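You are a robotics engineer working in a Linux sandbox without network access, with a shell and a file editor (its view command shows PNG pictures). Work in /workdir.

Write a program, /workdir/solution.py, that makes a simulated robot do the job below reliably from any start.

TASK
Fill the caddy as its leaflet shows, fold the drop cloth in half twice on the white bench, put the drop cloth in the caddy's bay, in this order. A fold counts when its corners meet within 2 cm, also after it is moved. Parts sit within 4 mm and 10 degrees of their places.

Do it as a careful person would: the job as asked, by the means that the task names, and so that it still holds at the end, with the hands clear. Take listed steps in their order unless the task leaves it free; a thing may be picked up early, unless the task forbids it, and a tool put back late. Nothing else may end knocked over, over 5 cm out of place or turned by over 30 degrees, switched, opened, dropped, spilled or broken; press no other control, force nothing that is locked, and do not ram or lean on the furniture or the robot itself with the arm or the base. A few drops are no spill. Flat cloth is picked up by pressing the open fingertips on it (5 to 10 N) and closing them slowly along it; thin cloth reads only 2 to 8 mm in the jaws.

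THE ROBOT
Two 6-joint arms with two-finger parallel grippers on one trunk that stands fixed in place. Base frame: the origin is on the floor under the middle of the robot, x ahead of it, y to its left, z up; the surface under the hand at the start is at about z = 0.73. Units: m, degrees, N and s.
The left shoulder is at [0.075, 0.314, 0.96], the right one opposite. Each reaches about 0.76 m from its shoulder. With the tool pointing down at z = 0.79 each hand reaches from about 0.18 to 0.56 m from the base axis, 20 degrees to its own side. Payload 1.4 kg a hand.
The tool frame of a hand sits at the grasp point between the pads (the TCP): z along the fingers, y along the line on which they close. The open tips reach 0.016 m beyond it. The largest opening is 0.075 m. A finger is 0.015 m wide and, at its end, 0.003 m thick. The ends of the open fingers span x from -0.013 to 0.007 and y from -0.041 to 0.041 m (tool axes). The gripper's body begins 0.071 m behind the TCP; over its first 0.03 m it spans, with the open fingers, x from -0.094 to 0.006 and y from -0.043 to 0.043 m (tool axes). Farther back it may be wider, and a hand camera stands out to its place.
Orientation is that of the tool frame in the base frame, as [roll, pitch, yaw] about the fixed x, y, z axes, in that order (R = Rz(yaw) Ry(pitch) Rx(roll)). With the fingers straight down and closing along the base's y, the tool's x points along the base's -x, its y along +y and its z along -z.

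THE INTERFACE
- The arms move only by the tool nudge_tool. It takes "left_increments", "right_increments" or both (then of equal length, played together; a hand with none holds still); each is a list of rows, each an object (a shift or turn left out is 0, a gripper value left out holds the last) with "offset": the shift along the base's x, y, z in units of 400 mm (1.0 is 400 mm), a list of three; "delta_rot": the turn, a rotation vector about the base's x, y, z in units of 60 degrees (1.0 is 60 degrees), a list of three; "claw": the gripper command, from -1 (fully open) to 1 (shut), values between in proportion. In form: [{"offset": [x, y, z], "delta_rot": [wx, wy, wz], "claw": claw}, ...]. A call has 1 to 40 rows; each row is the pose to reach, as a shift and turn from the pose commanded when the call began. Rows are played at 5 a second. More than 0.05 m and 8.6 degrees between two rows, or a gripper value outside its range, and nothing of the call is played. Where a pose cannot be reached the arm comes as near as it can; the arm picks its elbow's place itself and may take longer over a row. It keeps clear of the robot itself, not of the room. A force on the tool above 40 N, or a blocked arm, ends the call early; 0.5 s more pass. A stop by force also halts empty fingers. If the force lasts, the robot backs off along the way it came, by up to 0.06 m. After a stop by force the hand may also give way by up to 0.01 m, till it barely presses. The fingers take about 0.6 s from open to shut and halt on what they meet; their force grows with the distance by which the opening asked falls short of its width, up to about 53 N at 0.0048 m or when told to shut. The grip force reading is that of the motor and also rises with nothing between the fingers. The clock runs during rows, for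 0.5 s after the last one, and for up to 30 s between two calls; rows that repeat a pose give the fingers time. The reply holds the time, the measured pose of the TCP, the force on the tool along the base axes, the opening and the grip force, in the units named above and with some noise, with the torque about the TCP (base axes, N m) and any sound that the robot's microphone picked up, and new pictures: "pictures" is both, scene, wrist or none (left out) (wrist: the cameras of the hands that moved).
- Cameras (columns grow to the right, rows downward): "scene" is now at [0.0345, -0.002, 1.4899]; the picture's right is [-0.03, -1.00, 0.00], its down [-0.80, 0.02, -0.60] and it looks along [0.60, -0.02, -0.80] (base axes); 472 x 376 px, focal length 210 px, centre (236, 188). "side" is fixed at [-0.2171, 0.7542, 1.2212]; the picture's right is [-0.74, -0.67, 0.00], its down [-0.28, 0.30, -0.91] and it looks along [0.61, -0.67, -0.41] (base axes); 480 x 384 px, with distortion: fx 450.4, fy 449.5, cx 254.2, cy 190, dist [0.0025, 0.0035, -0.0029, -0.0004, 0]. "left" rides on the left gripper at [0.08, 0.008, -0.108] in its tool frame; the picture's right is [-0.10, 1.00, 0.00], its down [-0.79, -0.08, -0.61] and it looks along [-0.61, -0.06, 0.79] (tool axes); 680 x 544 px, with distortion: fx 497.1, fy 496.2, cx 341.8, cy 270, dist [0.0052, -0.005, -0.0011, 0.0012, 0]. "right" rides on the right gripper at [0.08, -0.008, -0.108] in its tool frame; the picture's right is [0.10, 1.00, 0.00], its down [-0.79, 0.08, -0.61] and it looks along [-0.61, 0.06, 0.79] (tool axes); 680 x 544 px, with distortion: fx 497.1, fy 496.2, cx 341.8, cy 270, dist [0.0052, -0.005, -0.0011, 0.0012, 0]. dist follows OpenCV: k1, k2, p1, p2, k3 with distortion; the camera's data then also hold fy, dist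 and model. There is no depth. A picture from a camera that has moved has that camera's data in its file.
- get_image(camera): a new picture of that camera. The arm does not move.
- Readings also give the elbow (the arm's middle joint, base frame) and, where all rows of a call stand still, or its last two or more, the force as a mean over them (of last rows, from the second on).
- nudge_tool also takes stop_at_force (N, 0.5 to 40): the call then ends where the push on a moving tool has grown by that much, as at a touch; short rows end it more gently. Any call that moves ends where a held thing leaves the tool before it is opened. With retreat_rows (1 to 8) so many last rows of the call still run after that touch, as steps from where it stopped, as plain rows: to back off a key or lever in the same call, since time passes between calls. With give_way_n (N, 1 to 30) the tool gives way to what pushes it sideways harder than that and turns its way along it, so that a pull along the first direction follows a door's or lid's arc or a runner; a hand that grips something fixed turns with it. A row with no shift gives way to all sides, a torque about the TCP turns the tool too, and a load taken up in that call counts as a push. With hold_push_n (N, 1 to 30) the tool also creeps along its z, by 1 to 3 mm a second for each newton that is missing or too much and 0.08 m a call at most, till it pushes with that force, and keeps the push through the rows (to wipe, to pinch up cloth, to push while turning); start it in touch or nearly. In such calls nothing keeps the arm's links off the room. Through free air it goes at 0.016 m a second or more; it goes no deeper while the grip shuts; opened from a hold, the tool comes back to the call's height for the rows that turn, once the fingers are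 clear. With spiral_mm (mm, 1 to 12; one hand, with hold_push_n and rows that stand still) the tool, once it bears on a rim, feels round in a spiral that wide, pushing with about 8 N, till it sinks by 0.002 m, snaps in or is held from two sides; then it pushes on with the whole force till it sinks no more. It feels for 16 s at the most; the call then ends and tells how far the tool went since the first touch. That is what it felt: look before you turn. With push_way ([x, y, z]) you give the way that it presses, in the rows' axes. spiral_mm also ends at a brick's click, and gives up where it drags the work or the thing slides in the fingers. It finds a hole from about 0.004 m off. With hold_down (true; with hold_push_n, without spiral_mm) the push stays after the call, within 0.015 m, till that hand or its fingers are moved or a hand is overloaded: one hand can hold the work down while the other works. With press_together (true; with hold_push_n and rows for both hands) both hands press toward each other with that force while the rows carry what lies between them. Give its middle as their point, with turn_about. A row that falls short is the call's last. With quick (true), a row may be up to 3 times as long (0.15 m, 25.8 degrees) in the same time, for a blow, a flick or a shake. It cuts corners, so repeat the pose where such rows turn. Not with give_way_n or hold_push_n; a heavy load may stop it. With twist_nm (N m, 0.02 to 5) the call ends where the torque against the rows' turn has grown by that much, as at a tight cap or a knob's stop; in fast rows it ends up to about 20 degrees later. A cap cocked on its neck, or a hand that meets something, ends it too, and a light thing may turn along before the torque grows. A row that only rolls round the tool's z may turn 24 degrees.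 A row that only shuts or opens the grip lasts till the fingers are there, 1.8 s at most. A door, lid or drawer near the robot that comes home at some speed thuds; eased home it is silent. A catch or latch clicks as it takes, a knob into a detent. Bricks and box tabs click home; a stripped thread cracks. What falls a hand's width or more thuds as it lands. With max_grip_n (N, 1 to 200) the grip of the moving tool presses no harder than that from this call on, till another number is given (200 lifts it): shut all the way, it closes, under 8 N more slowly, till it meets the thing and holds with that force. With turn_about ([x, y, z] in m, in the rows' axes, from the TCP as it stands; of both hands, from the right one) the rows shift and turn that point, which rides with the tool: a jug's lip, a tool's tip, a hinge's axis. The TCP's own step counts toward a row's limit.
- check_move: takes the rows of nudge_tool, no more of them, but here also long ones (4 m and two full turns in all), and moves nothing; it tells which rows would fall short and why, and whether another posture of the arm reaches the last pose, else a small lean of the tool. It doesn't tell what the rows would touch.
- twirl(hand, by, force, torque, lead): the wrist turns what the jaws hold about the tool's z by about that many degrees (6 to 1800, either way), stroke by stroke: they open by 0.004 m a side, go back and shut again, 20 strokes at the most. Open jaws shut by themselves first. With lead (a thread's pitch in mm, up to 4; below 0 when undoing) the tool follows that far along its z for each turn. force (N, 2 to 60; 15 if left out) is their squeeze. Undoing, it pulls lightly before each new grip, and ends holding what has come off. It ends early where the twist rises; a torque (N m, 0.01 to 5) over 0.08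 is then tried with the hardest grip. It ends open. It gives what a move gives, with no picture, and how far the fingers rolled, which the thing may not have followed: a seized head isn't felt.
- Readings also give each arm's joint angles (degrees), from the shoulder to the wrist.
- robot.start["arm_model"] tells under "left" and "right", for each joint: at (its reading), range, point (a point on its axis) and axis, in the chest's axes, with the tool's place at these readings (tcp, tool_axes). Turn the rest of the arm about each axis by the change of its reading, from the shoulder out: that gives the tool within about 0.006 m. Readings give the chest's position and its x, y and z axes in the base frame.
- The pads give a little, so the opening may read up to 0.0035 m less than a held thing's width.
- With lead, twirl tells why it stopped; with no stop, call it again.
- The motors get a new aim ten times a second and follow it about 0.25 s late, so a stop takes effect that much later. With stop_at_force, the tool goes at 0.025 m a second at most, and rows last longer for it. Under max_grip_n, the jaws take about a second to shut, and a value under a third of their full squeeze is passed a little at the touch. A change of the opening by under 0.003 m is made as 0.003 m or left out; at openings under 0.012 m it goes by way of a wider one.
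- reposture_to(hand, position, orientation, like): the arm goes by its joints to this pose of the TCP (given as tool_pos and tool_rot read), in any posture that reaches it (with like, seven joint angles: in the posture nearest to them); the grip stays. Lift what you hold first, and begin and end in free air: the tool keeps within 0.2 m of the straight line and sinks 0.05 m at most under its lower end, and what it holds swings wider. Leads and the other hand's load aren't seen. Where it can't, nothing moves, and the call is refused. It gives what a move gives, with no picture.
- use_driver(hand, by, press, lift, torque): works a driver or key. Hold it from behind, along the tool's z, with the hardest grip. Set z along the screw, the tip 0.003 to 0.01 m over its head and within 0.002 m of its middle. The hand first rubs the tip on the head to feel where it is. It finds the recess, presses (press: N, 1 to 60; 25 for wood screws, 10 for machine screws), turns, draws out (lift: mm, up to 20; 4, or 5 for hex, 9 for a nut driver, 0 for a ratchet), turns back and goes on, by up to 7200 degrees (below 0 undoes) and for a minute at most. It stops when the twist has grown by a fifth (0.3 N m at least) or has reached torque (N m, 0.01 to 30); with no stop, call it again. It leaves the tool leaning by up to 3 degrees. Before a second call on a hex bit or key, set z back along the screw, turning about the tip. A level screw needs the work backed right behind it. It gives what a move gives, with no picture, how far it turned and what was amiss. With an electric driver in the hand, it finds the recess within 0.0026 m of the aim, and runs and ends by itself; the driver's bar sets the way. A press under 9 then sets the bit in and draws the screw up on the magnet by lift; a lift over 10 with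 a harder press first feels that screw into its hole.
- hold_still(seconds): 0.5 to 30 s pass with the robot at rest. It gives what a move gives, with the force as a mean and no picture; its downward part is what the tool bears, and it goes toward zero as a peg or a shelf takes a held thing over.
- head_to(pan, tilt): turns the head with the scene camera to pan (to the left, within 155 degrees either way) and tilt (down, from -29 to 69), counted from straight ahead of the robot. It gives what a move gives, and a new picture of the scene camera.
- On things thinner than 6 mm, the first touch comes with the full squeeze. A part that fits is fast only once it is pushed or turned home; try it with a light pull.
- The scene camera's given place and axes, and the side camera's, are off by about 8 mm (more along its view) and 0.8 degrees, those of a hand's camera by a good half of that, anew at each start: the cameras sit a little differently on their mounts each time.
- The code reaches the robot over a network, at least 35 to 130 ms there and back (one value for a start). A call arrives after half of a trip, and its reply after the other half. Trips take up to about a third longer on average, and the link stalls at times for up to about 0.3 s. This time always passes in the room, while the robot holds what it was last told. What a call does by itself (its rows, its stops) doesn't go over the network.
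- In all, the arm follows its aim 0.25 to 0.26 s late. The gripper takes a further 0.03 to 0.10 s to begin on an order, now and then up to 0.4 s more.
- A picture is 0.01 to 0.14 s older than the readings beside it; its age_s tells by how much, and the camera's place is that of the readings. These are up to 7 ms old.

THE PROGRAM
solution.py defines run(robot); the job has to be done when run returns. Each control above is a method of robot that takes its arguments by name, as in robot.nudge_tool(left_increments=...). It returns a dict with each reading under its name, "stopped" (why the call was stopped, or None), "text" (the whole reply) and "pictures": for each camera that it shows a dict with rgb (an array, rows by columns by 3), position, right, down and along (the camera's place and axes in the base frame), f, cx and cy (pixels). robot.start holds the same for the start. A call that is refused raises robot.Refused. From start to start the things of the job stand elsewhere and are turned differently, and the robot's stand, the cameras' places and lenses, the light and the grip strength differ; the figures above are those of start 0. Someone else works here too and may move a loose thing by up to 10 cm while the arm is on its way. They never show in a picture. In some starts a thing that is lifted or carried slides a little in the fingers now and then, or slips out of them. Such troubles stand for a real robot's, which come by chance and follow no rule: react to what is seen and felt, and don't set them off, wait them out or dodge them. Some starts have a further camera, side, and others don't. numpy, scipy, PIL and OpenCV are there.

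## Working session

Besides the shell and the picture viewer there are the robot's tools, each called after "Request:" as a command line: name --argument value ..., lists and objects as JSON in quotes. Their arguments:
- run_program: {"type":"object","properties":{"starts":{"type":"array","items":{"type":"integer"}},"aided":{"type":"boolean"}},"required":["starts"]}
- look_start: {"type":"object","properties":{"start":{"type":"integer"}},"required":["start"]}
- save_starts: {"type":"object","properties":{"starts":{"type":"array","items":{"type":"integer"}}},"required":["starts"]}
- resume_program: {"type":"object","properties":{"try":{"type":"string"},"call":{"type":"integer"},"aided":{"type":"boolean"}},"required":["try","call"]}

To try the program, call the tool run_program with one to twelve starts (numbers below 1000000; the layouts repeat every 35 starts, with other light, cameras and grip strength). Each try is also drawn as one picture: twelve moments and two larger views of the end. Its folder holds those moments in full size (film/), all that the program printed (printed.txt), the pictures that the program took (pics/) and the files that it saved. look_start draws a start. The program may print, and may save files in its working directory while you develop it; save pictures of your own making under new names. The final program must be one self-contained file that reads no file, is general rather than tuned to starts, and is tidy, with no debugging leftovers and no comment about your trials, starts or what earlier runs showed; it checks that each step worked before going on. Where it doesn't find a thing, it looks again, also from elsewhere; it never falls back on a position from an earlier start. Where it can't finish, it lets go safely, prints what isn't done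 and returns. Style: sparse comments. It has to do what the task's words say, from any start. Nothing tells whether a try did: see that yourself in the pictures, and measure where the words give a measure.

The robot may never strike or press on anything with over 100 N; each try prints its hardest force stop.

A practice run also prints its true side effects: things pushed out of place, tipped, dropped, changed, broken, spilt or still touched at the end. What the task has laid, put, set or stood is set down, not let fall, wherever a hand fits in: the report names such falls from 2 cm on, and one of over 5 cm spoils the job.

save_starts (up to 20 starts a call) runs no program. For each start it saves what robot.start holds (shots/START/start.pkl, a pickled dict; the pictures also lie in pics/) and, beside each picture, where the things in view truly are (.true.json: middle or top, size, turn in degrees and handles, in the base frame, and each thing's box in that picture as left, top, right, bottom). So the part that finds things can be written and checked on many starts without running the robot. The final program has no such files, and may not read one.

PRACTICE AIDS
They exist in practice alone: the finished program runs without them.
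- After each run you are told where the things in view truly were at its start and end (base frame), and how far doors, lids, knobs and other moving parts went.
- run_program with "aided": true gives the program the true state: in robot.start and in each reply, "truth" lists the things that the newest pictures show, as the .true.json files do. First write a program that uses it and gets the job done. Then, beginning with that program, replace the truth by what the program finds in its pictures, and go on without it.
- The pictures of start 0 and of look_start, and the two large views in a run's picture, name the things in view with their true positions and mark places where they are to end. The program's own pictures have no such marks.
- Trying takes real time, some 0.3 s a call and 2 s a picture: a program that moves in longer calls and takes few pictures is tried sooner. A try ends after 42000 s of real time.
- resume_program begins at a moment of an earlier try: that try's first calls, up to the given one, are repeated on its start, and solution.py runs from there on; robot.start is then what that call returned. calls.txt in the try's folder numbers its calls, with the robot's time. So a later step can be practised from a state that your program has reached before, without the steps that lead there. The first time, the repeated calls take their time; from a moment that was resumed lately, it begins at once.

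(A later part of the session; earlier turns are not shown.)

```bash
cd /workdir && cat src/a_base.py src/b_arm.py
```

```text
"""Fill the paint caddy, fold the drop cloth twice and lay it in the caddy's bay."""
from contextlib import contextmanager, suppress
from copy import copy
from functools import cache, reduce
from itertools import chain
from typing import NamedTuple

import cv2
import numpy as np
from numpy import cos, pi, radians, sin
from numpy.linalg import norm
from scipy import ndimage
from scipy.optimize import least_squares
from scipy.spatial.transform import Rotation

BENCH = 0.73
EAST, NORTH, UP = np.eye(3)
OPEN = 0.075


class Trouble(Exception):
    """A step could not be done."""


class Blocked(Trouble):
    """The arm did not get where it was sent."""


class Dropped(Exception):
    """What the hand held is gone."""


# ---------------------------------------------------------------- geometry

def turn(vector):
    return Rotation.from_rotvec(vector).as_matrix()


def turn_of(matrix):
    return Rotation.from_matrix(matrix).as_rotvec()


def about(axis, angle):
    angle = np.asarray(angle)[..., None, None]
    cross = np.cross(np.eye(3), axis)
    return np.eye(3) + sin(angle) * cross + (1 - cos(angle)) * (cross @ cross)


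def unit(v):
    return v / np.maximum(norm(v, axis=-1, keepdims=True), 1e-12)


def level(angle):
    """Horizontal unit vectors."""
    return np.stack([cos(angle), sin(angle), np.zeros_like(angle)], -1)


def bearing(v):
    return np.arctan2(v[..., 1], v[..., 0])


def wrap(angle):
    return (angle + pi) % (2 * pi) - pi


def at_height(point, z):
    return np.array([point[0], point[1], z])


def frame_along(axis, side):
    x = unit(np.cross(side, axis))
    return np.c_[x, np.cross(axis, x), axis]


def hand_frame(heading, pitch):
    """Fingers down, then leaning forward by pitch towards heading."""
    return about(UP, heading) @ about(NORTH, pi - pitch)


# -------------------------------------------------------------- kinematics

SHOULDER, UPPER_ARM, FOREARM, WRIST = np.array([[0.02, 0, 0.96], [0, 0, 0.264], [0.245, 0, 0.06], [0.074, 0, 0]])
TOOL_OFFSET = np.array([0.044, 0, 0.1663])
TOOL_AT_ZERO = about(NORTH, pi / 2)
JOINT_LOW = radians([-140, -88, -72, -88, -88, -118])
JOINT_HIGH = radians([140, 118, 85, 88, 88, 118])


def forward(base, q):
    """TCP, tool axes, and a point and an axis for each joint; for one or many postures."""
    q = np.moveaxis(q, -1, 0)
    swing = about(UP, q[0])
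    upper, fore, wrist = (swing @ about(NORTH, angle) for angle in np.cumsum(q[1:4], 0))
    R = wrist @ about(UP, q[4]) @ about(EAST, q[5]) @ TOOL_AT_ZERO
    zero = np.zeros_like(R[..., 0])
    points = base + np.cumsum([zero, swing @ SHOULDER, upper @ UPPER_ARM, fore @ FOREARM, wrist @ WRIST, zero], 0)
    axes = np.array([swing[..., 2], swing[..., 1], swing[..., 1], swing[..., 1], wrist[..., 2], R[..., 2]])
    return points[5] + R @ TOOL_OFFSET, R, points, axes


def inverse(base, p, R):
    """Joint angles for one or many tool poses; the elbow bends past its limit where the arm is too short."""
    centre = p - R @ TOOL_OFFSET - base
    swing = bearing(centre)
    M = about(UP, -swing) @ R @ TOOL_AT_ZERO.T
    dip = np.arctan2(-M[..., 2, 0], M[..., 0, 0])
    r = np.hypot(centre[..., 0], centre[..., 1]) - SHOULDER[0] - WRIST[0] * cos(dip)
    z = centre[..., 2] - SHOULDER[2] + WRIST[0] * sin(dip)
    upper, fore = norm(UPPER_ARM), norm(FOREARM)
    stretch = (r * r + z * z - upper ** 2 - fore ** 2) / (2 * upper * fore)
    bend = np.arccos(np.clip(stretch, -1, 1)) - np.sqrt(np.maximum(stretch - 1, 0))
    lift = np.arctan2(r, z) - np.arctan2(fore * sin(bend), upper + fore * cos(bend))
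    elbow = bend - np.arctan2(FOREARM[0], FOREARM[2])
    return np.stack([swing, lift, elbow, dip - lift - elbow, np.arcsin(np.clip(M[..., 1, 0], -1, 1)),
                     np.arctan2(-M[..., 1, 2], M[..., 1, 1])], -1)


def margins(q):
    return np.minimum(q - JOINT_LOW, JOINT_HIGH - q)


class Arm:
    """One arm: its calibration, and commands that lead each joint by its friction lag."""

    def __init__(self, name, start):
        self.name = name
        self.side = 1 if name == 'left' else -1
        self.base = np.array([0.06, 0.3 * self.side, 0])
        self.offsets, self.shift, self.tilt = np.zeros(6), np.zeros(3), np.zeros(3)
        self.read(start)
        self.aim = self.q.copy()
        self.opening = OPEN
        self.lag = np.stack([np.zeros(6), radians([0.25, 1.1, 0.8, 0.6, 0.7, 0.7])], 1)
        self.lag_cov = np.tile(np.diag(radians([0.3, 0.25]) ** 2), (6, 1, 1))
        camera = start['pictures'][name]
        p, R = forward(self.base, self.q)[:2]
        self.eye = R.T @ (camera['position'] - p), R.T @ camera_axes(camera)
        self.attempt, self.failures, self.shyness = None, [], 0

    @contextmanager
    def wary(self):
        """If the step fails, keep away from the pose that was attempted, and from the trunk if the arm was stopped."""
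        try:
            yield
        except Trouble as trouble:
            log('TROUBLE', trouble)  #D
            self.failures.append(self.attempt)
            self.shyness += 0.005 * isinstance(trouble, Blocked)

    def take_heart(self):
        self.failures, self.shyness = [], 0

    def read(self, reply):
        R = Rotation.from_euler('xyz', reply[self.name + '_tool_rot'], degrees=True).as_matrix()
        self.q = inverse(self.base, np.array(reply[self.name + '_tool_pos']), R)
        self.width = reply[self.name + '_width']
        self.force = np.array(reply[self.name + '_contact_force'])

    @property
    def mount(self):
        """The shift and turn by which the whole arm is off."""
        pivot, R = self.base + 0.96 * UP, turn(self.tilt + [0.002 * self.side, -0.015, 0])
        return pivot - R @ pivot + self.shift, R

    def chain(self, q=None):
        """Like forward, but as the arm truly stands."""
        origin, M = self.mount
        p, R, points, axes = forward(self.base, (self.q if q is None else q) + self.offsets)
        return p @ M.T + origin, M @ R, points @ M.T + origin, axes @ M.T

    def pose(self, q=None):
        return self.chain(q)[:2]

    def joints(self, p, R):
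        origin, M = self.mount
        return inverse(self.base, (p - origin) @ M, M.T @ R) - self.offsets

    def slack(self, p, R):
        """How far the joints stay from their limits, in radians; negative out of reach."""
        return margins(self.joints(p, R)).min(-1)

    def jacobian(self, point):
        """How a point that rides with the tool moves with each joint."""
        _, _, origins, axes = self.chain()
        return np.cross(axes, point - origins).T

    def raised(self, p, R, z):
        """The pose lifted to at least that height, and drawn in as far as the reach demands."""
        if z <= p[2]:
            return p, R
        points = at_height(p, z) - np.outer(np.arange(0, 0.15, 0.005), level(bearing(p - self.base)))
        return points[np.argmax(self.slack(points, R) > 0.03)], R

    def line(self, poses, start=None):
        """Joint path along straight lines through the poses."""
        q = self.q if start is None else start
        path, (p0, R0) = [q[None]], self.pose(q)
        for p, R in poses:
            w = turn_of(R @ R0.T)
            t = np.linspace(0, 1, 2 + int(max(norm(p - p0) / 0.01, norm(w) / 0.04)))[1:, None]
            path.append(self.joints(p0 + t * (p - p0), turn(t * w) @ R0))
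            p0, R0 = p, R
        return self.checked(np.vstack(path))

    def arc(self, pose, start=None):
        """Joint path that turns all joints evenly."""
        q, goal = self.q if start is None else start, self.joints(*pose)
        return self.checked(np.linspace(q, goal, 2 + int(np.abs(goal - q).max() / 0.03)))

    def checked(self, path):
        if (margins(path[1:]) + [0, 0, 0.2, 0, 0, 0]).min() < -0.07:
            raise Trouble(f'the {self.name} hand cannot reach')
        return path

    def effort(self, path):
        """Progress along a joint path, in rows at full speed."""
        p, R = forward(self.base, path)[:2]
        shifts, turns = norm(np.diff(p, axis=0), axis=1), norm(turn_of(R[1:] @ R[:-1].mT), axis=1)
        return np.r_[0, np.cumsum(np.maximum(shifts / 0.04, turns / 0.125) + 1e-6)]

    def lead(self, path):
        """Commands that drag the joints along the path."""
        middle, half = self.lag.T
        aims, aim, q = [], self.aim, self.q
        for goal in path:
            moving = np.abs(goal - q) > 0.08 * half + radians(0.02)
            aim = np.where(moving, goal + middle + half * np.sign(goal - q), aim)
            q = np.where(moving, goal, q)
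            aims.append(np.clip(aim, JOINT_LOW, JOINT_HIGH))
        return aims

    def learn(self, before, aims):
        """Update each joint's dead band from the lag that is left after a free move."""
        middle, half = self.lag.T
        q, way = before, np.zeros(6)
        for aim in aims:
            dragged = np.clip(q, aim - middle - half, aim - middle + half)
            way = np.where(np.abs(dragged - q) > 1e-4, np.sign(dragged - q), way)
            q = dragged
        for j in np.flatnonzero(way):
            h = np.array([1, way[j]])
            travel = min(np.abs(self.q - before).max(), 0.5)
            cov = self.lag_cov[j] + np.diag(radians([0.3, 0.15]) ** 2) * (travel + 0.02)
            gain = cov @ h / (h @ cov @ h + radians(0.15) ** 2)
            self.lag[j] += gain * (self.aim[j] - self.q[j] - h @ self.lag[j])
            self.lag_cov[j] = cov - np.outer(gain, h @ cov)
        self.lag[:, 1] = np.clip(self.lag[:, 1], radians(0.1), radians(2))
        self.lag[:, 0] = np.clip(self.lag[:, 0], *(self.aim - self.q + np.outer([-1.2, 1.2], self.lag[:, 1])))

    def forget_aim(self):
        """The robot has reset its command to about where the arm is."""
        self.aim = self.q.copy()
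        self.lag[:, 0] = 0
        self.lag_cov[:] = np.diag(radians([0.6, 0.1]) ** 2)


def camera_axes(picture):
    u, _, vt = np.linalg.svd(np.c_[picture['right'], picture['down'], picture['along']])
    return u @ vt


class Body:
    """Plays joint paths on the robot."""

    def __init__(self, robot):
        self.robot = robot
        self.left, self.right = self.arms = Arm('left', robot.start), Arm('right', robot.start)
        self.reply = robot.start

    def call(self, control, **arguments):
        self.reply = getattr(self.robot, control)(**arguments)
        for arm in self.arms:
            arm.read(self.reply)
        return self.reply

    def send(self, aims, openings=None, **options):
        """One call through the commanded joint angles; steps that are too long are split."""
        poses = {arm: [forward(arm.base, q)[:2] for q in [arm.aim, *aims[arm]]] for arm in aims}
        count = len(next(iter(aims.values())))
        widths = {arm: np.r_[arm.opening, np.broadcast_to((openings or {}).get(arm, arm.opening), count)] for arm in aims}
        rows = {arm: [] for arm in aims}
        for i in range(count):
            steps = {arm: (way[i + 1][0] - way[i][0], turn_of(way[i + 1][1] @ way[i][1].T)) for arm, way in poses.items()}
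            parts = 1 + int(max(max(norm(d) / 0.049, norm(w) / 0.147) for d, w in steps.values()))
            for arm, (d, w) in steps.items():
                p, R = poses[arm][i]
                rows[arm] += [(p + t * d, turn(t * w) @ R, widths[arm][i + 1]) for t in np.arange(1, parts + 1) / parts]
        origin = {arm: poses[arm][0] for arm in aims}
        total = len(next(iter(rows.values())))
        for first in range(0, total, 40):
            arguments = dict(options)
            if first + 40 < total:
                arguments.pop('pictures', None)
            for arm in aims:
                p0, R0 = origin[arm]
                arguments[arm.name + '_increments'] = [
                    {'offset': ((p - p0) / 0.4).tolist(), 'delta_rot': (turn_of(R @ R0.T) * 3 / pi).tolist(),
                     'claw': float(np.clip(1 - 2 * width / OPEN, -1, 1))} for p, R, width in rows[arm][first:first + 40]]
                origin[arm] = rows[arm][first:first + 40][-1][:2]
            reply = self.call('nudge_tool', **arguments)
            short = [arm for arm in aims if reply['stopped'] or f'{arm.name} hand out of reach' in reply['text']]
            for arm in aims:
                arm.aim, arm.opening = aims[arm][-1], widths[arm][-1]
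            for arm in short:
                arm.forget_aim()
            if short:
                return False
        return True

    def move(self, paths, speed=1.0, openings=None, free=True, rest=0, **options):
        """Run joint paths together, easing in and out. False if the robot stopped short."""
        efforts = {arm: arm.effort(path) for arm, path in paths.items()}
        length = max(effort[-1] for effort in efforts.values()) / speed
        pace = [1.0]
        while sum(pace) < length:
            i = np.arange(len(pace) + 1)
            pace = np.minimum(1, np.minimum(0.5 * (i + 1), 0.25 * 2.0 ** i[::-1]))
        t = np.r_[np.cumsum(pace) / sum(pace), np.ones(rest)]
        before = {arm: arm.q for arm in paths}
        aims = {arm: arm.lead(np.stack([np.interp(t * efforts[arm][-1], efforts[arm], joint) for joint in path.T], 1))
                for arm, path in paths.items()}
        done = self.send(aims, openings, **options)
        if done and free:
            for arm in paths:
                arm.learn(before[arm], aims[arm])
        return done

    def reach(self, goals, within=0.002, tries=3, speed=0.5, **options):
        """Straight to the goal poses, then correct what is left."""
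        for _ in range(tries):
            if not self.move({arm: arm.line([pose]) for arm, pose in goals.items()}, speed, **options):
                return False
            goals = {arm: (p, R) for arm, (p, R) in goals.items()
                     if norm(arm.pose()[0] - p) > within or norm(turn_of(arm.pose()[1] @ R.T)) > 10 * within}
            if not goals:
                break
        return True

    def inch(self, arm, *steps, free=True, **options):
        """Turn a few joints by these steps in turn, while their friction holds the others."""
        middle, half = arm.lag.T
        before, q, aims = arm.q, arm.q, []
        for step in steps:
            rows = 2 + int(np.abs(step).max() / 0.015)
            aims += list(q + middle + half * np.sign(step) + np.outer(np.arange(1, rows + 1) / rows, step))
            q = q + step
        done = self.send({arm: aims + aims[-1:]}, **options)
        if done and free:
            arm.learn(before, aims)
        return done

    def ease(self, *arms):
        """Stop pushing, without moving."""
        return self.send({arm: [arm.q + arm.lag[:, 0]] * 2 for arm in arms})

    def grip(self, openings, rows=1, **options):
        """Change the openings evenly over some rows while the arms stand still."""
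        ramps = {arm: np.linspace(min(arm.opening, arm.width) if width < arm.width else arm.width, width, rows + 1)[1:]
                 for arm, width in openings.items()}
        return self.send({arm: [arm.aim] * rows for arm in openings}, ramps, **options)
```

```bash
cd /workdir && cat src/c_view.py src/d_marks.py
```

```text
# ------------------------------------------------------------------ vision

# Outline of a finger in the hand camera's view: x, y beyond the pad's face, z (tool axes).
FINGER = np.array([[6.6, 23.6, -52], [6.6, 7.55, -13.6], [6.5, 2.7, 14.3], [5.9, 0, 13.7],
                   [-4.4, 0, 13.7], [-17, 0, -0.4], [-56.6, 2.7, -43.9]]) / 1000


def finger_outlines(width):
    return [(FINGER + [0, width / 2, 0]) * [1, side, 1] for side in (1, -1)]


class Edges:
    """Contour samples: points, tangents, and the colour step from left to right of each (zero for any step)."""

    def __init__(self, points, tangents, step):
        self.points = np.reshape(points, (-1, 3))
        self.tangents = np.broadcast_to(tangents, self.points.shape)
        self.steps = np.broadcast_to(np.asarray(step, float), self.points.shape)

    @staticmethod
    def join(parts):
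        return Edges(*(np.vstack([getattr(e, name) for e in parts]) for name in ('points', 'tangents', 'steps')))

    @staticmethod
    def line(a, b, count, step):
        a, b = np.array(a, float), np.array(b, float)
        return Edges(a + np.outer((np.arange(count) + 1) / (count + 1), b - a), unit(b - a), step)

    @staticmethod
    def circle(centre, radius, count, step):
        a = np.arange(count) * 2 * pi / count
        return Edges(centre + radius * level(a), level(a + pi / 2), step)

    def moved(self, p, R):
        return Edges(self.points @ R.T + p, self.tangents @ R.T, self.steps)

    def __getitem__(self, index):
        return Edges(self.points[index], self.tangents[index], self.steps[index])


class View:
    """An undistorted picture with the pose of its camera."""

    def __init__(self, picture, arm=None, q=None):
        self.focal = np.array([picture['f'], picture.get('fy', picture['f'])])
        self.centre = np.array([picture['cx'], picture['cy']], float)
        lens = np.vstack([np.c_[np.diag(self.focal), self.centre], [0, 0, 1]])
        rgb = cv2.undistort(np.asarray(picture['rgb']), lens, np.array(picture.get('dist', np.zeros(5)), float))[:440]
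        self.image = cv2.GaussianBlur(rgb.astype(np.float32), (0, 0), 0.7)
        self.hidden = np.ones(rgb.shape[:2], np.uint8)
        self.hidden[4:-4, 4:-4] = 0
        self.p, self.R = np.array(picture['position'], float), camera_axes(picture)
        self.arm, self.blurs = arm, {}
        if arm:
            self.q, self.width, self.play = arm.q if q is None else q, arm.width, np.zeros(6)
            self.place()

    def tool(self):
        return self.arm.pose(self.q + self.play)

    def place(self):
        p, R = self.tool()
        self.p, self.R = p + R @ self.arm.eye[0], R @ self.arm.eye[1]

    def hide_gripper(self):
        p, R = self.tool()
        self.hidden[430:] = 1
        for outline in finger_outlines(self.width):
            uv = self.project(np.vstack([outline, outline[0] - [0.04, 0, 0]]) @ R.T + p)
            polygon = [uv.round().astype(np.int32)]
            cv2.fillPoly(self.hidden, polygon, 1)
            cv2.polylines(self.hidden, polygon, True, 1, 7)
        return self

    def without(self, parts):
        """The same view with these parts masked."""
        view = copy(self)
        view.hidden = self.hidden.copy()
        for part in parts:
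            ring = (part.radius + 0.001) * level(np.arange(16) * pi / 8) @ frame_along(part.axis, unit(part.axis + NORTH + 0.3)).T
            points = np.vstack([ring + part.along(s) for s in (part.sunk, part.length)])
            if ((points - self.p) @ self.R[:, 2]).min() > 0.02:
                cv2.fillConvexPoly(view.hidden, cv2.convexHull(self.project(points).round().astype(np.int32)), 1)
        return view

    def project(self, points):
        c = (points - self.p) @ self.R
        return c[..., :2] / np.maximum(c[..., 2:], 1e-3) * self.focal + self.centre

    def ray(self, uv):
        xy = (np.asarray(uv) - self.centre) / self.focal
        return np.concatenate([xy, np.ones_like(xy[..., :1])], -1) @ self.R.T

    def on_plane(self, uv, z):
        ray = self.ray(uv)
        return self.p + ray * (z - self.p[2]) / np.minimum(ray[..., 2:], -1e-3)

    def sample(self, uv, image=None):
        """Picture values at pixel positions, and whether these can be seen."""
        at = np.clip(uv, -9, 9999).astype(np.float32).reshape(-1, uv.shape[-2], 2)
        values = cv2.remap(self.image if image is None else image, at, None, cv2.INTER_LINEAR)
        seen = cv2.remap(self.hidden, at, None, cv2.INTER_NEAREST, borderValue=1) == 0
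        return values.reshape(uv.shape[:-1] + values.shape[2:]), seen.reshape(uv.shape[:-1])

    def normals(self, edges):
        uv = self.project(edges.points)
        along = unit(self.project(edges.points + 1e-4 * edges.tangents) - uv)
        return uv, along[:, ::-1] * [-1, 1]

    def match(self, edges, reach):
        """The strongest fitting colour step near each sample: pixel, normal, found, visible."""
        uv, normal = self.normals(edges)
        s = np.arange(-reach - 1.5, reach + 1.6, 0.5)
        colours, seen = self.sample(uv[:, None] + normal[:, None] * s[:, None])
        change = (colours[:, 4:] - colours[:, :-4]) * (seen[:, 4:] & seen[:, :-4])[..., None]
        size = norm(edges.steps, axis=1)[:, None]
        slope = np.where(size > 0, np.einsum('nsc,nc->ns', change, unit(edges.steps)), norm(change, axis=2))
        s, size = s[2:-2], np.where(size > 0, size, 50)
        peaks = (slope[:, 1:-1] >= slope[:, :-2]) & (slope[:, 1:-1] > slope[:, 2:])
        merit = np.minimum(slope, 0.3 * size) * (1 - 0.5 * (s / s[-1]) ** 2) + 0.05 * slope
        k = 1 + (merit[:, 1:-1] * peaks).argmax(1)
        i = np.arange(len(k))
        a, b, c = slope[i, k - 1], slope[i, k], slope[i, k + 1]
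        offset = s[k] + 0.25 * np.clip((a - c) / np.minimum(a - 2 * b + c, -1e-6), -2, 2)
        visible = seen[:, seen.shape[1] // 2]
        found = visible & peaks[i, k - 1] & (b > np.maximum(0.1 * size[:, 0], 2.5)) & seen[i, k] & seen[i, k + 4]
        return uv + normal * offset[:, None], normal, found, visible

    def misfit(self, points, pixels, normal):
        """Distances from matched edges in pixels, and their gradients by the points."""
        c = (points - self.p) @ self.R
        scaled = normal * self.focal / c[:, 2:]
        gradient = np.c_[scaled, -(scaled * c[:, :2]).sum(1) / c[:, 2]] @ self.R.T
        return ((self.project(points) - pixels) * normal).sum(1), gradient

    def contrast(self, uv, normal, steps, gap):
        """How well each colour step shows between two points gap pixels to either side; 0 where hidden."""
        if gap not in self.blurs:
            self.blurs[gap] = cv2.GaussianBlur(self.image, (0, 0), gap / 2).round().astype(np.uint8)
        (a, left), (b, right) = (self.sample(uv + side * gap * normal, self.blurs[gap]) for side in (-1, 1))
        weights = (steps / (0.5 * (steps ** 2).sum(-1, keepdims=True))).astype(np.float32)
        return np.clip(np.einsum('...c,...c', b - a.astype(np.float32), weights), -0.5, 1) * (left & right)

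    def support(self, edges, shifts, gap):
        """How many samples of the contour show when it is shifted in space."""
        return self.contrast(self.project(edges.points + shifts[:, None]), self.normals(edges)[1], edges.steps, gap).sum(1)


def grid(reach, step):
    """Level offsets on a square grid."""
    x = np.arange(-int(reach / step), int(reach / step) + 1) * step
    return np.stack([*np.meshgrid(x, x), np.zeros((len(x), len(x)))], -1).reshape(-1, 3)


def twist_jacobian(points, gradient, centre):
    """Derivatives by a turn about centre and by a shift of the points."""
    return np.c_[np.cross(points - centre, gradient), gradient]


def robust_step(residual, jacobian, scale, state, spread):
    """One Gauss-Newton step with Cauchy weights and a Gaussian prior round zero."""
    weight = 1 / (1 + (residual / scale) ** 2) / (2 * scale) ** 2
    normal = jacobian.T @ (jacobian * weight[:, None]) + np.diag(1 / spread ** 2)
    return -np.linalg.solve(normal, jacobian.T @ (weight * residual) + state / spread ** 2)


def fit_camera(view, edges, reaches, turn_spread, shift_spread):
    """Move the camera till the edges fit. Gives the numbers of fitting and of visible samples."""
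    state, spread = np.zeros(6), np.repeat([turn_spread, shift_spread], 3)
    for reach in reaches:
        pixels, normal, found, visible = view.match(edges, reach)
        for _ in range(3):
            residual, gradient = view.misfit(edges.points[found], pixels[found], normal[found])
            step = robust_step(residual, -twist_jacobian(edges.points[found], gradient, view.p), reach / 4, state, spread)
            state += step
            view.R, view.p = turn(step[:3]) @ view.R, view.p + step[3:]
    return (np.abs(residual) < 1).sum(), visible.sum()


def calibrate_eye(arm, pictures):
    """Find the hand camera's mount from the outline of the open fingers."""
    view = View(pictures[0])
    view.image = np.sort([View(picture).image for picture in pictures], 0)[-2]
    view.p, view.R = arm.eye
    parts = []
    for side, outline in zip((1, -1), finger_outlines(arm.width)):
        parts += [Edges.line(a, b, count, [50 * side] * 3) for a, b, count in zip(outline, outline[1:], (14, 8, 3, 4, 8, 12))]
    fitting, visible = fit_camera(view, Edges.join(parts), (30, 20, 12, 8, 5, 3, 2, 2), 0.007, 0.005)
    if fitting > 0.6 * visible:
        arm.eye = view.p, view.R
    return fitting > 0.6 * visible


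# --------------------------------------------------- caddy, board and cloth

PAINTS = {'red': (170, 40, 35), 'yellow': (215, 170, 40), 'green': (45, 115, 55),
          'blue': (45, 65, 135), 'white': (225, 220, 200), 'black': (45, 42, 38)}
WHITE, WOOD, BROWN, SHADE, CREAM, STRIPE = np.array(
    [(195, 190, 175), (205, 170, 100), (135, 97, 55), (70, 52, 28), (225, 210, 165), (85, 115, 145)], float)


def box_outline(eye, low, high, step, spacing=0.012):
    """Level edges of the outline of a box, as seen from eye."""
    corners = np.array([[low[0], low[1]], [high[0], low[1]], [high[0], high[1]], [low[0], high[1]]])
    parts = []
    for a, b in zip(corners, np.roll(corners, -1, 0)):
        z = low[2] if (eye[:2] - a) @ [b[1] - a[1], a[0] - b[0]] > 0 else high[2]
        parts.append(Edges.line([*a, z], [*b, z], int(norm(b - a) / spacing), step))
    return parts


class Landmark:
    """Something of known shape that lies flat on the bench at x, y and yaw."""

    def __init__(self, place):
        self.place = np.array(place, float)
        self.prior = self.place.copy()

    @property
    def frame(self):
        return at_height(self.place, BENCH), about(UP, self.place[2])

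    def world(self, local):
        p, R = self.frame
        return np.asarray(local) @ R.T + p

    def local(self, points):
        p, R = self.frame
        return (points - p) @ R

    def edges(self, view):
        return self.shape(self.local(view.p)).moved(*self.frame)


class Caddy(Landmark):
    TOP, RIM, FLOOR = 0.024, 0.036, 0.006
    HOLES = {colour: (-0.075 + 0.052 * (i % 3), -0.107 - 0.052 * (i // 3), 0.024) for i, colour in enumerate(PAINTS)}
    HOLES.update({i: (0.083, -0.095 - 0.038 * i, 0.024) for i in range(3)})

    def holes(self):
        return Edges.join([Edges.circle(hole, 0.01935, 48, WOOD - PAINTS[name]) if name in PAINTS else
                           Edges.circle(hole, 0.007, 24, WOOD - SHADE) for name, hole in self.HOLES.items()])

    def rims(self, eye):
        """The upper edges of the block and of the bay's walls."""
        loops = [[(x, y, z) for x, y in ((-w, b), (-w, a), (w, a), (w, b), (-w, b))] for w, a, b, z in
                 ((0.104, -0.188, -0.078, self.TOP), (0.105, -0.078, 0.188, self.RIM), (0.1, -0.073, 0.183, self.RIM))]
        loops[0] = loops[0][:5 if eye[1] < -0.078 else 4]
        return Edges.join([Edges.line(a, b, int(norm(np.subtract(a, b)) / 0.006), 0) for loop in loops for a, b in zip(loop, loop[1:])])

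    def shape(self, eye):
        parts = [Edges.circle(hole, 0.01935, 20, WOOD - PAINTS[name]) if name in PAINTS else
                 Edges.circle(hole, 0.007, 8, WOOD - SHADE) for name, hole in self.HOLES.items()]
        block = box_outline(eye, (-0.104, -0.188, 0), (0.104, -0.078, self.TOP), WHITE - 0.85 * WOOD)
        bay = box_outline(eye, (-0.105, -0.078, 0), (0.105, 0.188, self.RIM), WHITE - 0.85 * WOOD)
        return Edges.join(parts + block[:2] + block[3:] + bay[1:])


class Board(Landmark):
    TOP, BLOCKS = 0.012, (-0.052, 0, 0.052)

    def shape(self, eye):
        parts = box_outline(eye, (-0.075, -0.145, 0), (0.075, 0.145, self.TOP), WHITE - BROWN, 0.01)
        for x in self.BLOCKS:
            parts += box_outline(eye, (x - 0.015, 0.0905, 0.03), (x + 0.015, 0.1205, 0.03), (-30, -28, -20), 0.009)
        return Edges.join(parts)


class Sheet(Landmark):
    """The cloth while it lies open."""
    HALF = np.array([0.1995, 0.1472])

    def shape(self, eye):
        x, y = self.HALF
        far = eye[2] > 0.6
        parts = box_outline(eye, (-x, -y, 0.001), (x, y, 0.001), (-20, 0, 20), 0.03 if far else 0.015)
        stripes = [(0.0276, 0.048)] if far else [(0.0276, 0.034), (0.0416, 0.048)]
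        step = (60, 35, -10) if far else CREAM - STRIPE
        for outer, inner in stripes:
            for low, high in ((x - inner, x - outer), (outer - x, inner - x)):
                sides = box_outline(eye, (low, -y, 0.0015), (high, y, 0.0015), step, 0.01 if far else 0.024)
                ends = [Edges([(low + high) / 2, end * y, 0.0015], -end * EAST, step) for end in (-1, 1)]
                parts += sides + ends * 3
        return Edges.join(parts)


def sweep(mark, views, reach, step, yaws, gap):
    """For each yaw the best score and place on a grid round the landmark, best first."""
    shifts, places = grid(reach, step), []
    for yaw in yaws:
        trial = type(mark)(mark.place + [0, 0, yaw])
        score = sum(view.support(trial.edges(view), shifts, gap) for view in views)
        places.append((score.max(), type(mark)(trial.place + shifts[score.argmax()])))
    return sorted(places, key=lambda found: -found[0])


def find_landmark(guess, view, yaws):
    """Search the head camera's picture. Gives the landmark and the share of its outline that fits."""
    rough = sweep(guess, [view], 0.21, 0.01, yaws, 2.5)[:6]
    score, mark = max((sweep(mark, [view], 0.015, 0.003, radians(np.arange(-4, 5)), 1.5)[0] for _, mark in rough),
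                      key=lambda found: found[0])
    return mark, score / len(mark.edges(view).points)


def adjust(sightings, arms, landmarks, scale):
    """Fit the arms' calibrations and the landmarks' places to all matched edges together."""
    views = list({id(s[0]): s[0] for s in sightings}.values())
    blocks = [(arm, name, spread) for arm in arms for name, spread in
              (('offsets', radians([3] * 6)), ('shift', [0.012] * 3), ('tilt', [0.004, 0.004, 0.0001]))]
    blocks += [(mark, 'place', [0.015, 0.015, 0.03]) for mark in landmarks]
    blocks += [(view, 'play', radians([0.15] * 6)) for view in views]
    spread = np.concatenate([block[2] for block in blocks])
    ends = np.cumsum([len(block[2]) for block in blocks])
    at = {(id(owner), name): slice(end - len(size), end) for (owner, name, size), end in zip(blocks, ends)}
    for _ in range(3):
        residuals, jacobians = [], []
        for view, mark, local, pixels, normal in sightings:
            points = mark.world(local)
            residual, gradient = view.misfit(points, pixels, normal)
            _, _, origins, axes = view.arm.chain(view.q + view.play)
            by_joint = np.stack([-np.cross(points - o, gradient) @ a for o, a in zip(origins, axes)], 1)
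            J = np.zeros((len(points), len(spread)))
            J[:, at[id(view.arm), 'offsets']] = J[:, at[id(view), 'play']] = by_joint
            J[:, at[id(view.arm), 'shift']] = -gradient
            J[:, at[id(view.arm), 'tilt']] = -np.cross(points - origins[1], gradient)
            J[:, at[id(mark), 'place']] = twist_jacobian(points, gradient, mark.frame[0])[:, [3, 4, 2]]
            residuals.append(residual)
            jacobians.append(J)
        state = np.concatenate([getattr(owner, name) - (owner.prior if name == 'place' else 0) for owner, name, _ in blocks])
        step = robust_step(np.concatenate(residuals), np.vstack(jacobians), scale, state, spread)
        for owner, name, _ in blocks:
            setattr(owner, name, getattr(owner, name) + step[at[id(owner), name]])
        for view in views:
            view.place()


def lock_on(view, marks, reach):
    """Turn the camera to where the landmarks are in its picture. Gives the number of fitting samples."""
    view.place()
    edges, p, R = Edges.join([mark.edges(view) for mark in marks]), view.p, view.R
    shifts, results = grid(reach, 5)[:, :2], []
    for roll in (0, -0.05, 0.05) if reach > 40 else (0,):
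        view.p, view.R = p, R @ about(UP, roll)
        uv, normal = view.normals(edges)
        shift = shifts[view.contrast(uv + shifts[:, None], normal, edges.steps, 6).sum(1).argmax()] / view.focal
        view.R = view.R @ turn([shift[1], -shift[0], 0])
        results.append((*fit_camera(view, edges, (12, 8, 5, 3, 2), 0.015, 0.006), view.p, view.R))
    fitting, visible, view.p, view.R = max(results, key=lambda result: result[0])
    return fitting if fitting > max(0.45 * visible, 30) else 0


def calibrate_arm(arm, views, mark):
    """Lock on from several seed pictures; keep the calibration that explains the most. Gives that number."""
    def restore(offsets, shift, tilt, place, plays):
        arm.offsets, arm.shift, arm.tilt, mark.place = offsets, shift, tilt, place
        for view, view.play in zip(views, plays):
            view.place()

    def state():
        return arm.offsets, arm.shift, arm.tilt, mark.place, [view.play for view in views]

    blank, results = state(), [(0, state())]
    strength = {view: lock_on(view, [mark], 90) for view in views}
    order = sorted(views, key=lambda view: -strength[view])
    for seed in order[:4]:
        restore(*blank)
        sightings = []
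        for view in [seed] + [view for view in order if view is not seed]:
            if lock_on(view, [mark], 35 if sightings else 90):
                sightings += sight(view, [mark])
                adjust(sightings, [arm], [mark], 1.0)
                restore(*state())
        for reach in (5, 3) if sightings else ():
            adjust([s for view in views for s in sight(view, [mark], reach)] or sightings, [arm], [mark], reach / 4)
        results.append((sum(len(s[2]) for view in views for s in sight(view, [mark], 1.5)), state()))
    count, best = max(results, key=lambda result: result[0])
    restore(*best)
    return count


def sight(view, marks, reach=2):
    sightings = []
    for mark in marks:
        edges = mark.edges(view)
        pixels, normal, found, _ = view.match(edges, reach)
        found &= norm(edges.points - view.p, axis=1) < 0.6
        if found.sum() > 10:
            sightings.append((view, mark, mark.local(edges.points[found]), pixels[found], normal[found]))
    return sightings
```

```bash
cd /workdir && cat src/e_world.py src/f_hands.py src/p_cloth.py
```

```text
# ----------------------------------------------------------- room to move

DEPTH = 0.018


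class Part:
    """A paint pot (named by its colour) or a brush (numbered), maybe sunk in a hole."""

    def __init__(self, name, foot, axis=UP, sunk=0):
        self.name, self.foot, self.axis = name, np.array(foot, float), np.array(axis, float)
        self.is_pot, self.sunk = name in PAINTS, sunk
        self.radius, self.length = (0.015, 0.044) if self.is_pot else (0.007, 0.098)

    def __str__(self):
        return f'the {self.name} pot' if self.is_pot else f'brush {self.name + 1}'

    @property
    def upright(self):
        return self.axis[2] > 0.8

    @property
    def middle(self):
        return self.along(self.length / 2)

    def along(self, distance):
        return self.foot + np.multiply.outer(distance, self.axis)

    def moved(self, p, R):
        return Part(self.name, R @ self.foot + p, R @ self.axis, self.sunk)

    def seen_from(self, p, R):
        return Part(self.name, (self.foot - p) @ R, self.axis @ R, self.sunk)

    def reversed(self):
        return Part(self.name, self.along(self.length), -self.axis)

    def levelled(self):
        """Exactly standing or lying, if it nearly is."""
        axis = unit(self.axis * ([0, 0, 1] if abs(self.axis[2]) > 0.99 else [1, 1, 0] if abs(self.axis[2]) < 0.1 else 1))
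        return Part(self.name, self.middle - axis * self.length / 2, axis, self.sunk)

    def distance(self, points):
        return cylinder_distance(points - self.middle, self.axis, self.radius, self.length)

    def spheres(self):
        centres = self.along(np.linspace(self.radius, self.length - self.radius, int(self.length / self.radius)))
        return np.c_[centres, np.full(len(centres), 1.1 * self.radius)]


def outside(*excesses):
    return np.sqrt(sum(np.maximum(e, 0) ** 2 for e in excesses)) + np.minimum(reduce(np.maximum, excesses), 0)


def box_distance(points, low, high):
    return outside(*(np.maximum(a - x, x - b) for x, a, b in zip(np.moveaxis(points, -1, 0), low, high)))


def cylinder_distance(offsets, axis, radius, length):
    axial = offsets @ axis
    radial = np.sqrt(np.abs(np.einsum('...i,...i', offsets, offsets) - axial ** 2))
    return outside(radial - radius, np.abs(axial) - length / 2)


@cache
def hand_spheres(width):
    """The hand as spheres (x, y, z, radius) in the tool frame."""
    spheres = [(80, 0, -108, 24), (45, 0, -125, 14), (-44, 0, -120, 34), (-44, 0, -165, 42)]
    spheres += [(x, y, -86, 17) for x in (-79, -55, -31, -8) for y in (-42, -14, 14, 42)]
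    for z, front, thick in ((15, -5, 3), (8, -10, 4.5), (0, -17, 5.5), (-8, -24, 7), (-17, -32, 9), (-28, -42, 14),
                            (-40, -53, 19), (-52, -66, 24), (-64, -82, 24)):
        pad = [(x, 0) for x in np.linspace(front, 6.5, 2 + int(-front / 11))]
        back = [(6.5, thick), (front / 2, 0.7 * thick), (front, 0.3 * thick)]
        spheres += [(x, side * (500 * width + y), z, 0.5) for x, y in pad + back for side in (1, -1)]
    return np.array(spheres) / 1000


def placed(spheres, p, R):
    return spheres[:, :3] @ R.mT + p[..., None, :]


class World:
    """What is known about the bench."""

    def __init__(self, caddy, board, sheet, arms=()):
        self.arms = arms
        self.caddy, self.board, self.sheet = self.landmarks = caddy, board, sheet
        self.parts = {i: self.brush_at_home(i) for i in range(3)}
        self.done = set()

    def brush_at_home(self, i):
        return Part(i, self.board.world([0.052 * (i - 1), 0.105, Board.TOP]), sunk=DEPTH)

    def seat(self, name):
        """The part as it is to sit in the caddy."""
        return Part(name, self.caddy.world([*Caddy.HOLES[name][:2], Caddy.FLOOR]), sunk=DEPTH)

    def regions(self, points):
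        """Which points lie over the bench, the cloth, the board and the caddy."""
        sheet, board, caddy = (mark.local(points)[..., :2] for mark in (self.sheet, self.board, self.caddy))
        bench = (np.abs(points[..., 0] - self.sheet.place[0]) < 0.27) & (np.abs(points[..., 1] + 0.1) < 0.7)
        return bench, *((np.abs(at) < half).all(-1) for at, half in ((sheet, Sheet.HALF), (board, (0.075, 0.145)), (caddy, (0.105, 0.188))))

    def floor(self, points):
        bench, sheet, board, caddy = self.regions(points)
        block = caddy & (self.caddy.local(points)[..., 1] < -0.078)
        return BENCH + np.select([block, caddy, board, sheet, bench], [Caddy.TOP, Caddy.FLOOR, Board.TOP, 0.001, 0], np.nan)

    def albedo(self, points):
        """The colour of the ground as a multiple of the bench's."""
        bench, sheet, board, caddy = (region[..., None] for region in self.regions(points))
        bench = bench & (points[..., 1:2] < self.board.place[1] + 0.15)
        return np.select([caddy, board, sheet, bench], np.array(
            [(0.8, 0.69, 0.53), (0.77, 0.63, 0.44), (1.22, 1.19, 1.11), (1, 1, 1)]), np.nan)

    def distance(self, points, skip=()):
        """From points to the nearest thing other than the bench top; exact up to some centimetres."""
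        def near(centre, radius):
            return box_distance(centre, low, high) < radius + 0.07

        flat = points.reshape(-1, 3).T.copy()
        low, high = flat.min(1, initial=9), flat.max(1, initial=-9)
        sheet = self.sheet.local(points)
        gaps = [np.maximum(0.82 * (Sheet.HALF[0] + 0.02 + 0.7 * sheet[..., 2] - sheet[..., 0]), np.abs(sheet[..., 1] + 0.03) - 0.27)]
        if near(self.caddy.frame[0], 0.215):
            at = self.caddy.local(points)
            gaps += [np.maximum(box_distance(at, (-0.105, -0.078, -1), (0.105, 0.188, Caddy.RIM)),
                                -box_distance(at, (-0.1, -0.073, Caddy.FLOOR), (0.1, 0.183, 1))),
                     box_distance(at, (-0.105, -0.188, -1), (0.105, -0.078, Caddy.TOP))]
        if near(self.board.frame[0], 0.165):
            at = self.board.local(points)
            gaps += [box_distance(at, (-0.075, -0.145, -1), (0.075, 0.145, Board.TOP)),
                     box_distance(at, (-0.067, 0.09, -1), (0.067, 0.12, 0.03))]
        gaps += [part.distance(points) for name, part in self.parts.items() if name not in skip and near(part.middle, 0.03)]
        return reduce(np.minimum, gaps)

    def clearance(self, spheres, p, R, skip=()):
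        points = placed(spheres, p, R)
        return (np.minimum(self.distance(points, skip), points[..., 2] - BENCH + 0.004) - spheres[:, 3]).min(-1)


def arm_spheres(posture, width):
    """Centres and radii of spheres that cover an arm, for one or many postures."""
    p, R, (_, shoulder, elbow, knuckle, wrist, _), axes = posture
    knob = elbow + 0.06 * unit(np.cross(knuckle - elbow, axes[2]))
    links = [(a + t * (b - a), r) for a, b, r in ((shoulder, elbow, 0.04), (knob, knuckle, 0.035)) for t in (0.2, 0.4, 0.6, 0.8)]
    links += [(elbow, 0.055), (knob, 0.048), (knuckle, 0.045), (wrist, 0.04), (wrist + 0.06 * axes[4], 0.038)]
    hand = hand_spheres(width)
    hand = hand[(hand[:, 3] > 0.01) | (np.arange(len(hand)) % 7 == 0)]
    centres = np.concatenate([np.stack([centre for centre, _ in links], -2), placed(hand, p, R)], -2)
    return centres, np.r_[[r for _, r in links], hand[:, 3]]


def arms_gap(postures, width):
    """Room between the arms: the lesser of the true one and the one that the robot reckons with."""
    gaps = []
    for true in (0, 1):
        (a, ra), (b, rb) = (arm_spheres(arm.chain(q) if true else forward(arm.base, q), width) for arm, q in postures.items())
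        squares = (a * a).sum(-1)[..., None] + (b * b).sum(-1)[..., None, :] - 2 * a @ b.mT
        gaps.append((np.sqrt(np.abs(squares)) - ra[:, None] - rb).min((-1, -2)))
    return np.minimum(*gaps)


def trunk_clearance(arm, spheres, p, R):
    """Distance to the robot's own trunk: the lesser of the true one and the one that the robot reckons with."""
    points = np.array([placed(spheres, p, R) + 0.004 * EAST, placed(spheres, *forward(arm.base, arm.joints(p, R))[:2])])
    plate = box_distance(points, (-1, -0.405, 0.79), (0.167, 0.405, 0.86))
    shoulder = cylinder_distance(points - arm.base - 1.05 * UP, UP, 0.09, 0.4)
    return (np.minimum(plate, shoulder) - spheres[:, 3]).min((0, -1)) - arm.shyness


class Worker(Body):
    """Moves about the bench and looks at it."""

    def __init__(self, robot):
        super().__init__(robot)
        self.world = None

    def picture(self, arm):
        """What the arm's camera shows now."""
        pictures = self.reply.get('pictures') or {}
        if arm.name not in pictures:
            pictures = self.robot.get_image(camera=arm.name)['pictures']
        return View(pictures[arm.name], arm).hide_gripper()

    def parking(self, arm):
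        out = radians(72) * arm.side
        return at_height(arm.base + 0.33 * level(out), 0.98), hand_frame(out, 0.1)

    def route(self, arm, pose, load=None, start=None):
        """The lowest joint path to the pose that keeps clear of everything."""
        spheres = hand_spheres(max(arm.opening, arm.width))
        spheres = spheres if load is None else np.vstack([spheres, load.spheres()])
        skip = () if load is None else (load.name,)
        start = arm.q if start is None else start
        ends = arm.pose(start), pose
        best = -1, None
        for z in np.arange(min(ends[0][0][2], pose[0][2]), 1.02, 0.025):
            over = [arm.raised(p, R, z) for p, R in ends]
            try:
                rise = arm.line(over[:1], start)
                across = arm.arc(over[1], rise[-1])
                path = np.vstack([rise, across, arm.line([pose], across[-1])])
            except Trouble:
                continue
            p, R = arm.pose(path)
            wanted = np.minimum(0.02, 0.25 * np.minimum(norm(p - p[0], axis=1), norm(p - p[-1], axis=1)))
            margins = self.world.clearance(spheres, p, R, skip) - wanted, 4 * (trunk_clearance(arm, spheres, p, R) - 0.4 * wanted)
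            margin = min(m.min() - min(0, m[0], m[-1]) for m in margins)
            best = max(best, (margin, path), key=lambda option: option[0])
            if margin >= -0.001:
                break
        if best[0] < -0.015:
            raise Trouble(f'no free way for the {arm.name} hand')
        return best[1]

    def travel(self, goals, load=None, speed=1.0, **options):
        paths = {arm: self.route(arm, pose, load) for arm, pose in goals.items()}
        for idle in set(self.arms) - set(goals):
            if arms_gap({**paths, idle: idle.q}, OPEN).min() < 0.06:
                self.move({idle: self.route(idle, self.parking(idle))})
        self.move(paths, speed, **options)
        for arm, (p, _) in goals.items():
            if norm(arm.pose()[0] - p) > 0.03:
                raise Blocked(f'the {arm.name} hand was stopped on its way')

    def park(self, *arms):
        away = {arm: self.parking(arm) for arm in arms if norm(arm.pose()[0] - self.parking(arm)[0]) > 0.05}
        if away:
            self.travel(away)

    def viewpoint(self, arm, target, distance, swing, pitch, lowest=0.9, row=130):
        """The usable pose nearest to one that shows target in that row, swing degrees off the arm's direction."""
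        swings, pitches, distances = (a.ravel() for a in np.meshgrid(
            np.arange(-60, 61, 15), np.arange(-25, 46, 10), np.arange(-0.09, 0.16, 0.03)))
        R = hand_frame(bearing(target - arm.base) + radians(swing + swings), radians(pitches))
        ray = R @ arm.eye[1] @ unit(np.array([0, (row - 270) / 497, 1]))
        p = target - ray * (distance + distances)[:, None] - R @ arm.eye[0]
        cost = np.abs(swings) / 30 + np.abs(pitches - pitch) / 20 + np.abs(distances) / 0.05
        cost += 100 * ((arm.slack(p, R) < 0.08) | (p[:, 2] < lowest) | (trunk_clearance(arm, hand_spheres(OPEN), p, R) < 0.02))
        cost += 100 * (self.world.clearance(hand_spheres(OPEN), p, R) < 0.03) + 100 * (np.abs(bearing(p - arm.base)) > 1.6)
        best = cost.argmin()
        return (p[best], R[best]) if cost[best] < 100 else None

    def overview(self):
        """Rough places of caddy, board and cloth from the head camera."""
        self.move({arm: arm.arc(self.parking(arm)) for arm in self.arms}, openings={arm: OPEN for arm in self.arms})
        for pan, tilt in ((0, 56), (-12, 50), (12, 62)):
            view = View(self.call('head_to', pan=pan, tilt=tilt)['pictures']['scene'])
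            found = [find_landmark(Caddy([0.47, -0.35, 0]), view, radians(np.arange(0, 360, 6))),
                     find_landmark(Board([0.42, 0.28, 0]), view, radians(np.arange(-180, 0, 6))),
                     find_landmark(Sheet([0.45, 0.05, 0]), view, radians(np.arange(-24, 25, 4)))]
            if min(share for _, share in found) > 0.35:
                return World(*(mark for mark, _ in found), self.arms)
        raise Trouble('caddy, board and cloth were not all found')

    def look_down(self):
        """Pictures of the landmarks from high up and from many sides, with the postures."""
        world = self.world
        holes, board, sheet = world.caddy.world([0, -0.12, 0.02]), world.board.frame[0], world.sheet
        wishes = {self.left: [(board + [-0.06, 0, 0], 0.42, 0, -15), (board + [-0.14, 0.02, 0], 0.36, 10, -25),
                              (board + [0.03, 0.03, 0], 0.36, 50, -5), (board + [0.17, 0.02, 0], 0.36, 0, -15),
                              (board + [0.13, 0, 0], 0.32, -50, 5), (board + [0.1, -0.03, 0], 0.3, 30, 25),
                              (sheet.world([0.08, 0.05, 0]), 0.34, 0, 25), (sheet.world([-0.13, 0.12, 0]), 0.33, -30, 5)],
                  self.right: [(holes, 0.36, 0, -5), (holes, 0.26, -45, 5), (holes, 0.22, 0, 35), (holes, 0.24, 45, 15),
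                               (sheet.world([-0.1, -0.08, 0]), 0.33, 20, 5), (sheet.world([0.1, -0.08, 0]), 0.32, -20, 25),
                               (holes, 0.2, 15, -15), (world.caddy.frame[0], 0.36, -15, 15)]}
        shots = {arm: [] for arm in self.arms}
        for pair in zip(*wishes.values()):
            goals = {arm: self.viewpoint(arm, *wish) or self.parking(arm) for arm, wish in zip(wishes, pair)}
            if goals[self.left][0][1] - goals[self.right][0][1] < 0.25:
                goals[self.right] = self.parking(self.right)
            self.move({arm: arm.arc(pose) for arm, pose in goals.items()}, rest=1, pictures='wrist')
            for arm in goals:
                shots[arm].append((self.reply['pictures'][arm.name], arm.q))
        return shots

    def look_across(self):
        """Low pictures from where each arm reaches over to the other's side."""
        world, views = self.world, []
        for arm, mark in ((self.right, world.board), (self.left, world.caddy)):
            for x, y, pitch, swing in ((0.3, 0.02, 0.4, 0.4), (0.35, 0.08, 0.6, 0)):
                p = np.array([x, 0.5 * world.sheet.place[1] - 0.02 - y * arm.side, 0.875])
                heading = bearing(p - arm.base)
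                heading += np.clip(wrap(bearing(mark.frame[0] - p) - heading), -swing, swing)
                with suppress(Trouble):
                    self.travel({arm: (p, hand_frame(heading, pitch))}, rest=1, pictures='wrist')
                    views.append(self.picture(arm))
        return views

    def refine(self, sightings, views):
        """Adjust all to these sightings, and then to ever closer ones in the views."""
        world = self.world
        for scale in (20, 6, 2):
            adjust(sightings, self.arms, world.landmarks, scale)
        for reach in (5, 3, 2):
            sightings = [s for view in views for s in sight(view, world.landmarks, reach)]
            adjust(sightings, self.arms, world.landmarks, reach / 4)
        world.parts = {i: world.brush_at_home(i) for i in range(3)}
        return sightings

    def survey(self):
        """Calibrate both arms on the landmarks. Gives the left hand's pictures from above."""
        world, views, sightings = self.world, [], []
        for (arm, shots), mark in zip(self.look_down().items(), (world.board, world.caddy)):
            if not calibrate_eye(arm, [picture for picture, _ in shots]):
                raise Trouble(f'the {arm.name} camera does not show its fingers')
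            own = [View(picture, arm, q).hide_gripper() for picture, q in shots]
            if calibrate_arm(arm, own, mark) < 150:
                raise Trouble(f'the {arm.name} camera does not show its landmark')
            sheet = sweep(world.sheet, own, 0.04, 0.004, radians(np.arange(-4, 5)), 4)[0][1]
            sightings += [s for view in own for s in sight(view, [mark])]
            sightings += [(view, world.sheet, *rest) for view in own for _, _, *rest in sight(view, [sheet], 5)]
            views += own
        sightings = self.refine(sightings, views)
        low = [view for view in self.look_across() if lock_on(view, world.landmarks, 35)]
        log('low views', len(low))  #D
        self.refine(sightings + [s for view in low for s in sight(view, world.landmarks)], views + low)
        return [view for view in views if view.arm is self.left]


# ------------------------------------------------------------------- cloth

def attitude(heading, lean, towards=None):
    """A hand's heading, and the level vector by which its fingers lean."""
    return np.r_[heading, lean * level(heading if towards is None else towards)[:2]]


def attitude_of(R):
    lean = np.arccos(-R[2, 2]) * unit(R[:2, 2])
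    return np.r_[bearing(-turn([-lean[1], lean[0], 0]) @ R[:, 0]), lean]


def tip_pose(tips, attitudes):
    """Tool poses whose fingertips rest on these points."""
    heading, x, y = np.moveaxis(attitudes, -1, 0)
    R = turn(np.stack([y, -x, 0 * x], -1)) @ hand_frame(heading, 0)
    return tips - R @ [0.001, 0, 0.0145] + UP * 0.0055 * np.abs(R[..., 2, :1]), R


def fit_attitudes(world, tips, wishes, weights, width, rolls=None):
    """Hand attitudes along the ways of the fingertips, as near to the wishes as reach and room allow.

    With rolls, the closing lines keep these slopes. Gives the poses and the worst shortfall in metres.
    """
    arms, wish = list(tips), np.array(list(wishes.values()))
    spheres = hand_spheres(width)
    spheres = spheres[spheres[:, 2] < -0.01]

    def shortfalls(attitudes):
        poses = {arm: tip_pose(tips[arm], a) for arm, a in zip(arms, attitudes)}
        postures = {arm: arm.joints(*pose) for arm, pose in poses.items()}
        lacks = [0.025 - arms_gap(postures, width)] if len(arms) > 1 else []
        for arm, (p, R) in poses.items():
            lacks += [*(0.1 * (0.16 - margins(postures[arm]))).T, 0.016 - trunk_clearance(arm, spheres, p, R),
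                      0.018 - world.clearance(spheres, p, R)]
        return np.maximum(lacks, 0), poses

    def residuals(x):
        attitudes = wish + (x - 10).reshape(wish.shape)
        lacks, poses = shortfalls(attitudes)
        slopes = [30 * (poses[arm][1][:, 2, 1] - roll) for arm, roll in (rolls or {}).items()]
        bends = 2 * np.diff(attitudes - wish, axis=1, prepend=(attitudes - wish)[:, :1])
        return np.vstack([150 * lacks, *slopes, *((attitudes - wish) * weights).mT, *bends.mT]).T.ravel()

    x = np.full(wish.size, 10.0)
    count = wish.shape[1]
    near = np.eye(count) + np.eye(count, k=-1)
    pattern = np.tile(np.kron(near, np.ones((len(residuals(x)) // count, 3))), len(arms))
    x = least_squares(residuals, x, jac_sparsity=pattern, bounds=(8.9, 11.1), diff_step=1e-3, max_nfev=40, ftol=1e-3).x
    lacks, poses = shortfalls(wish + (x - 10).reshape(wish.shape))
    if lacks.max() > 0.004: log('   GAPS which', np.unravel_index(lacks.argmax(), lacks.shape), lacks.shape)  #D
    return poses, lacks.max()
```

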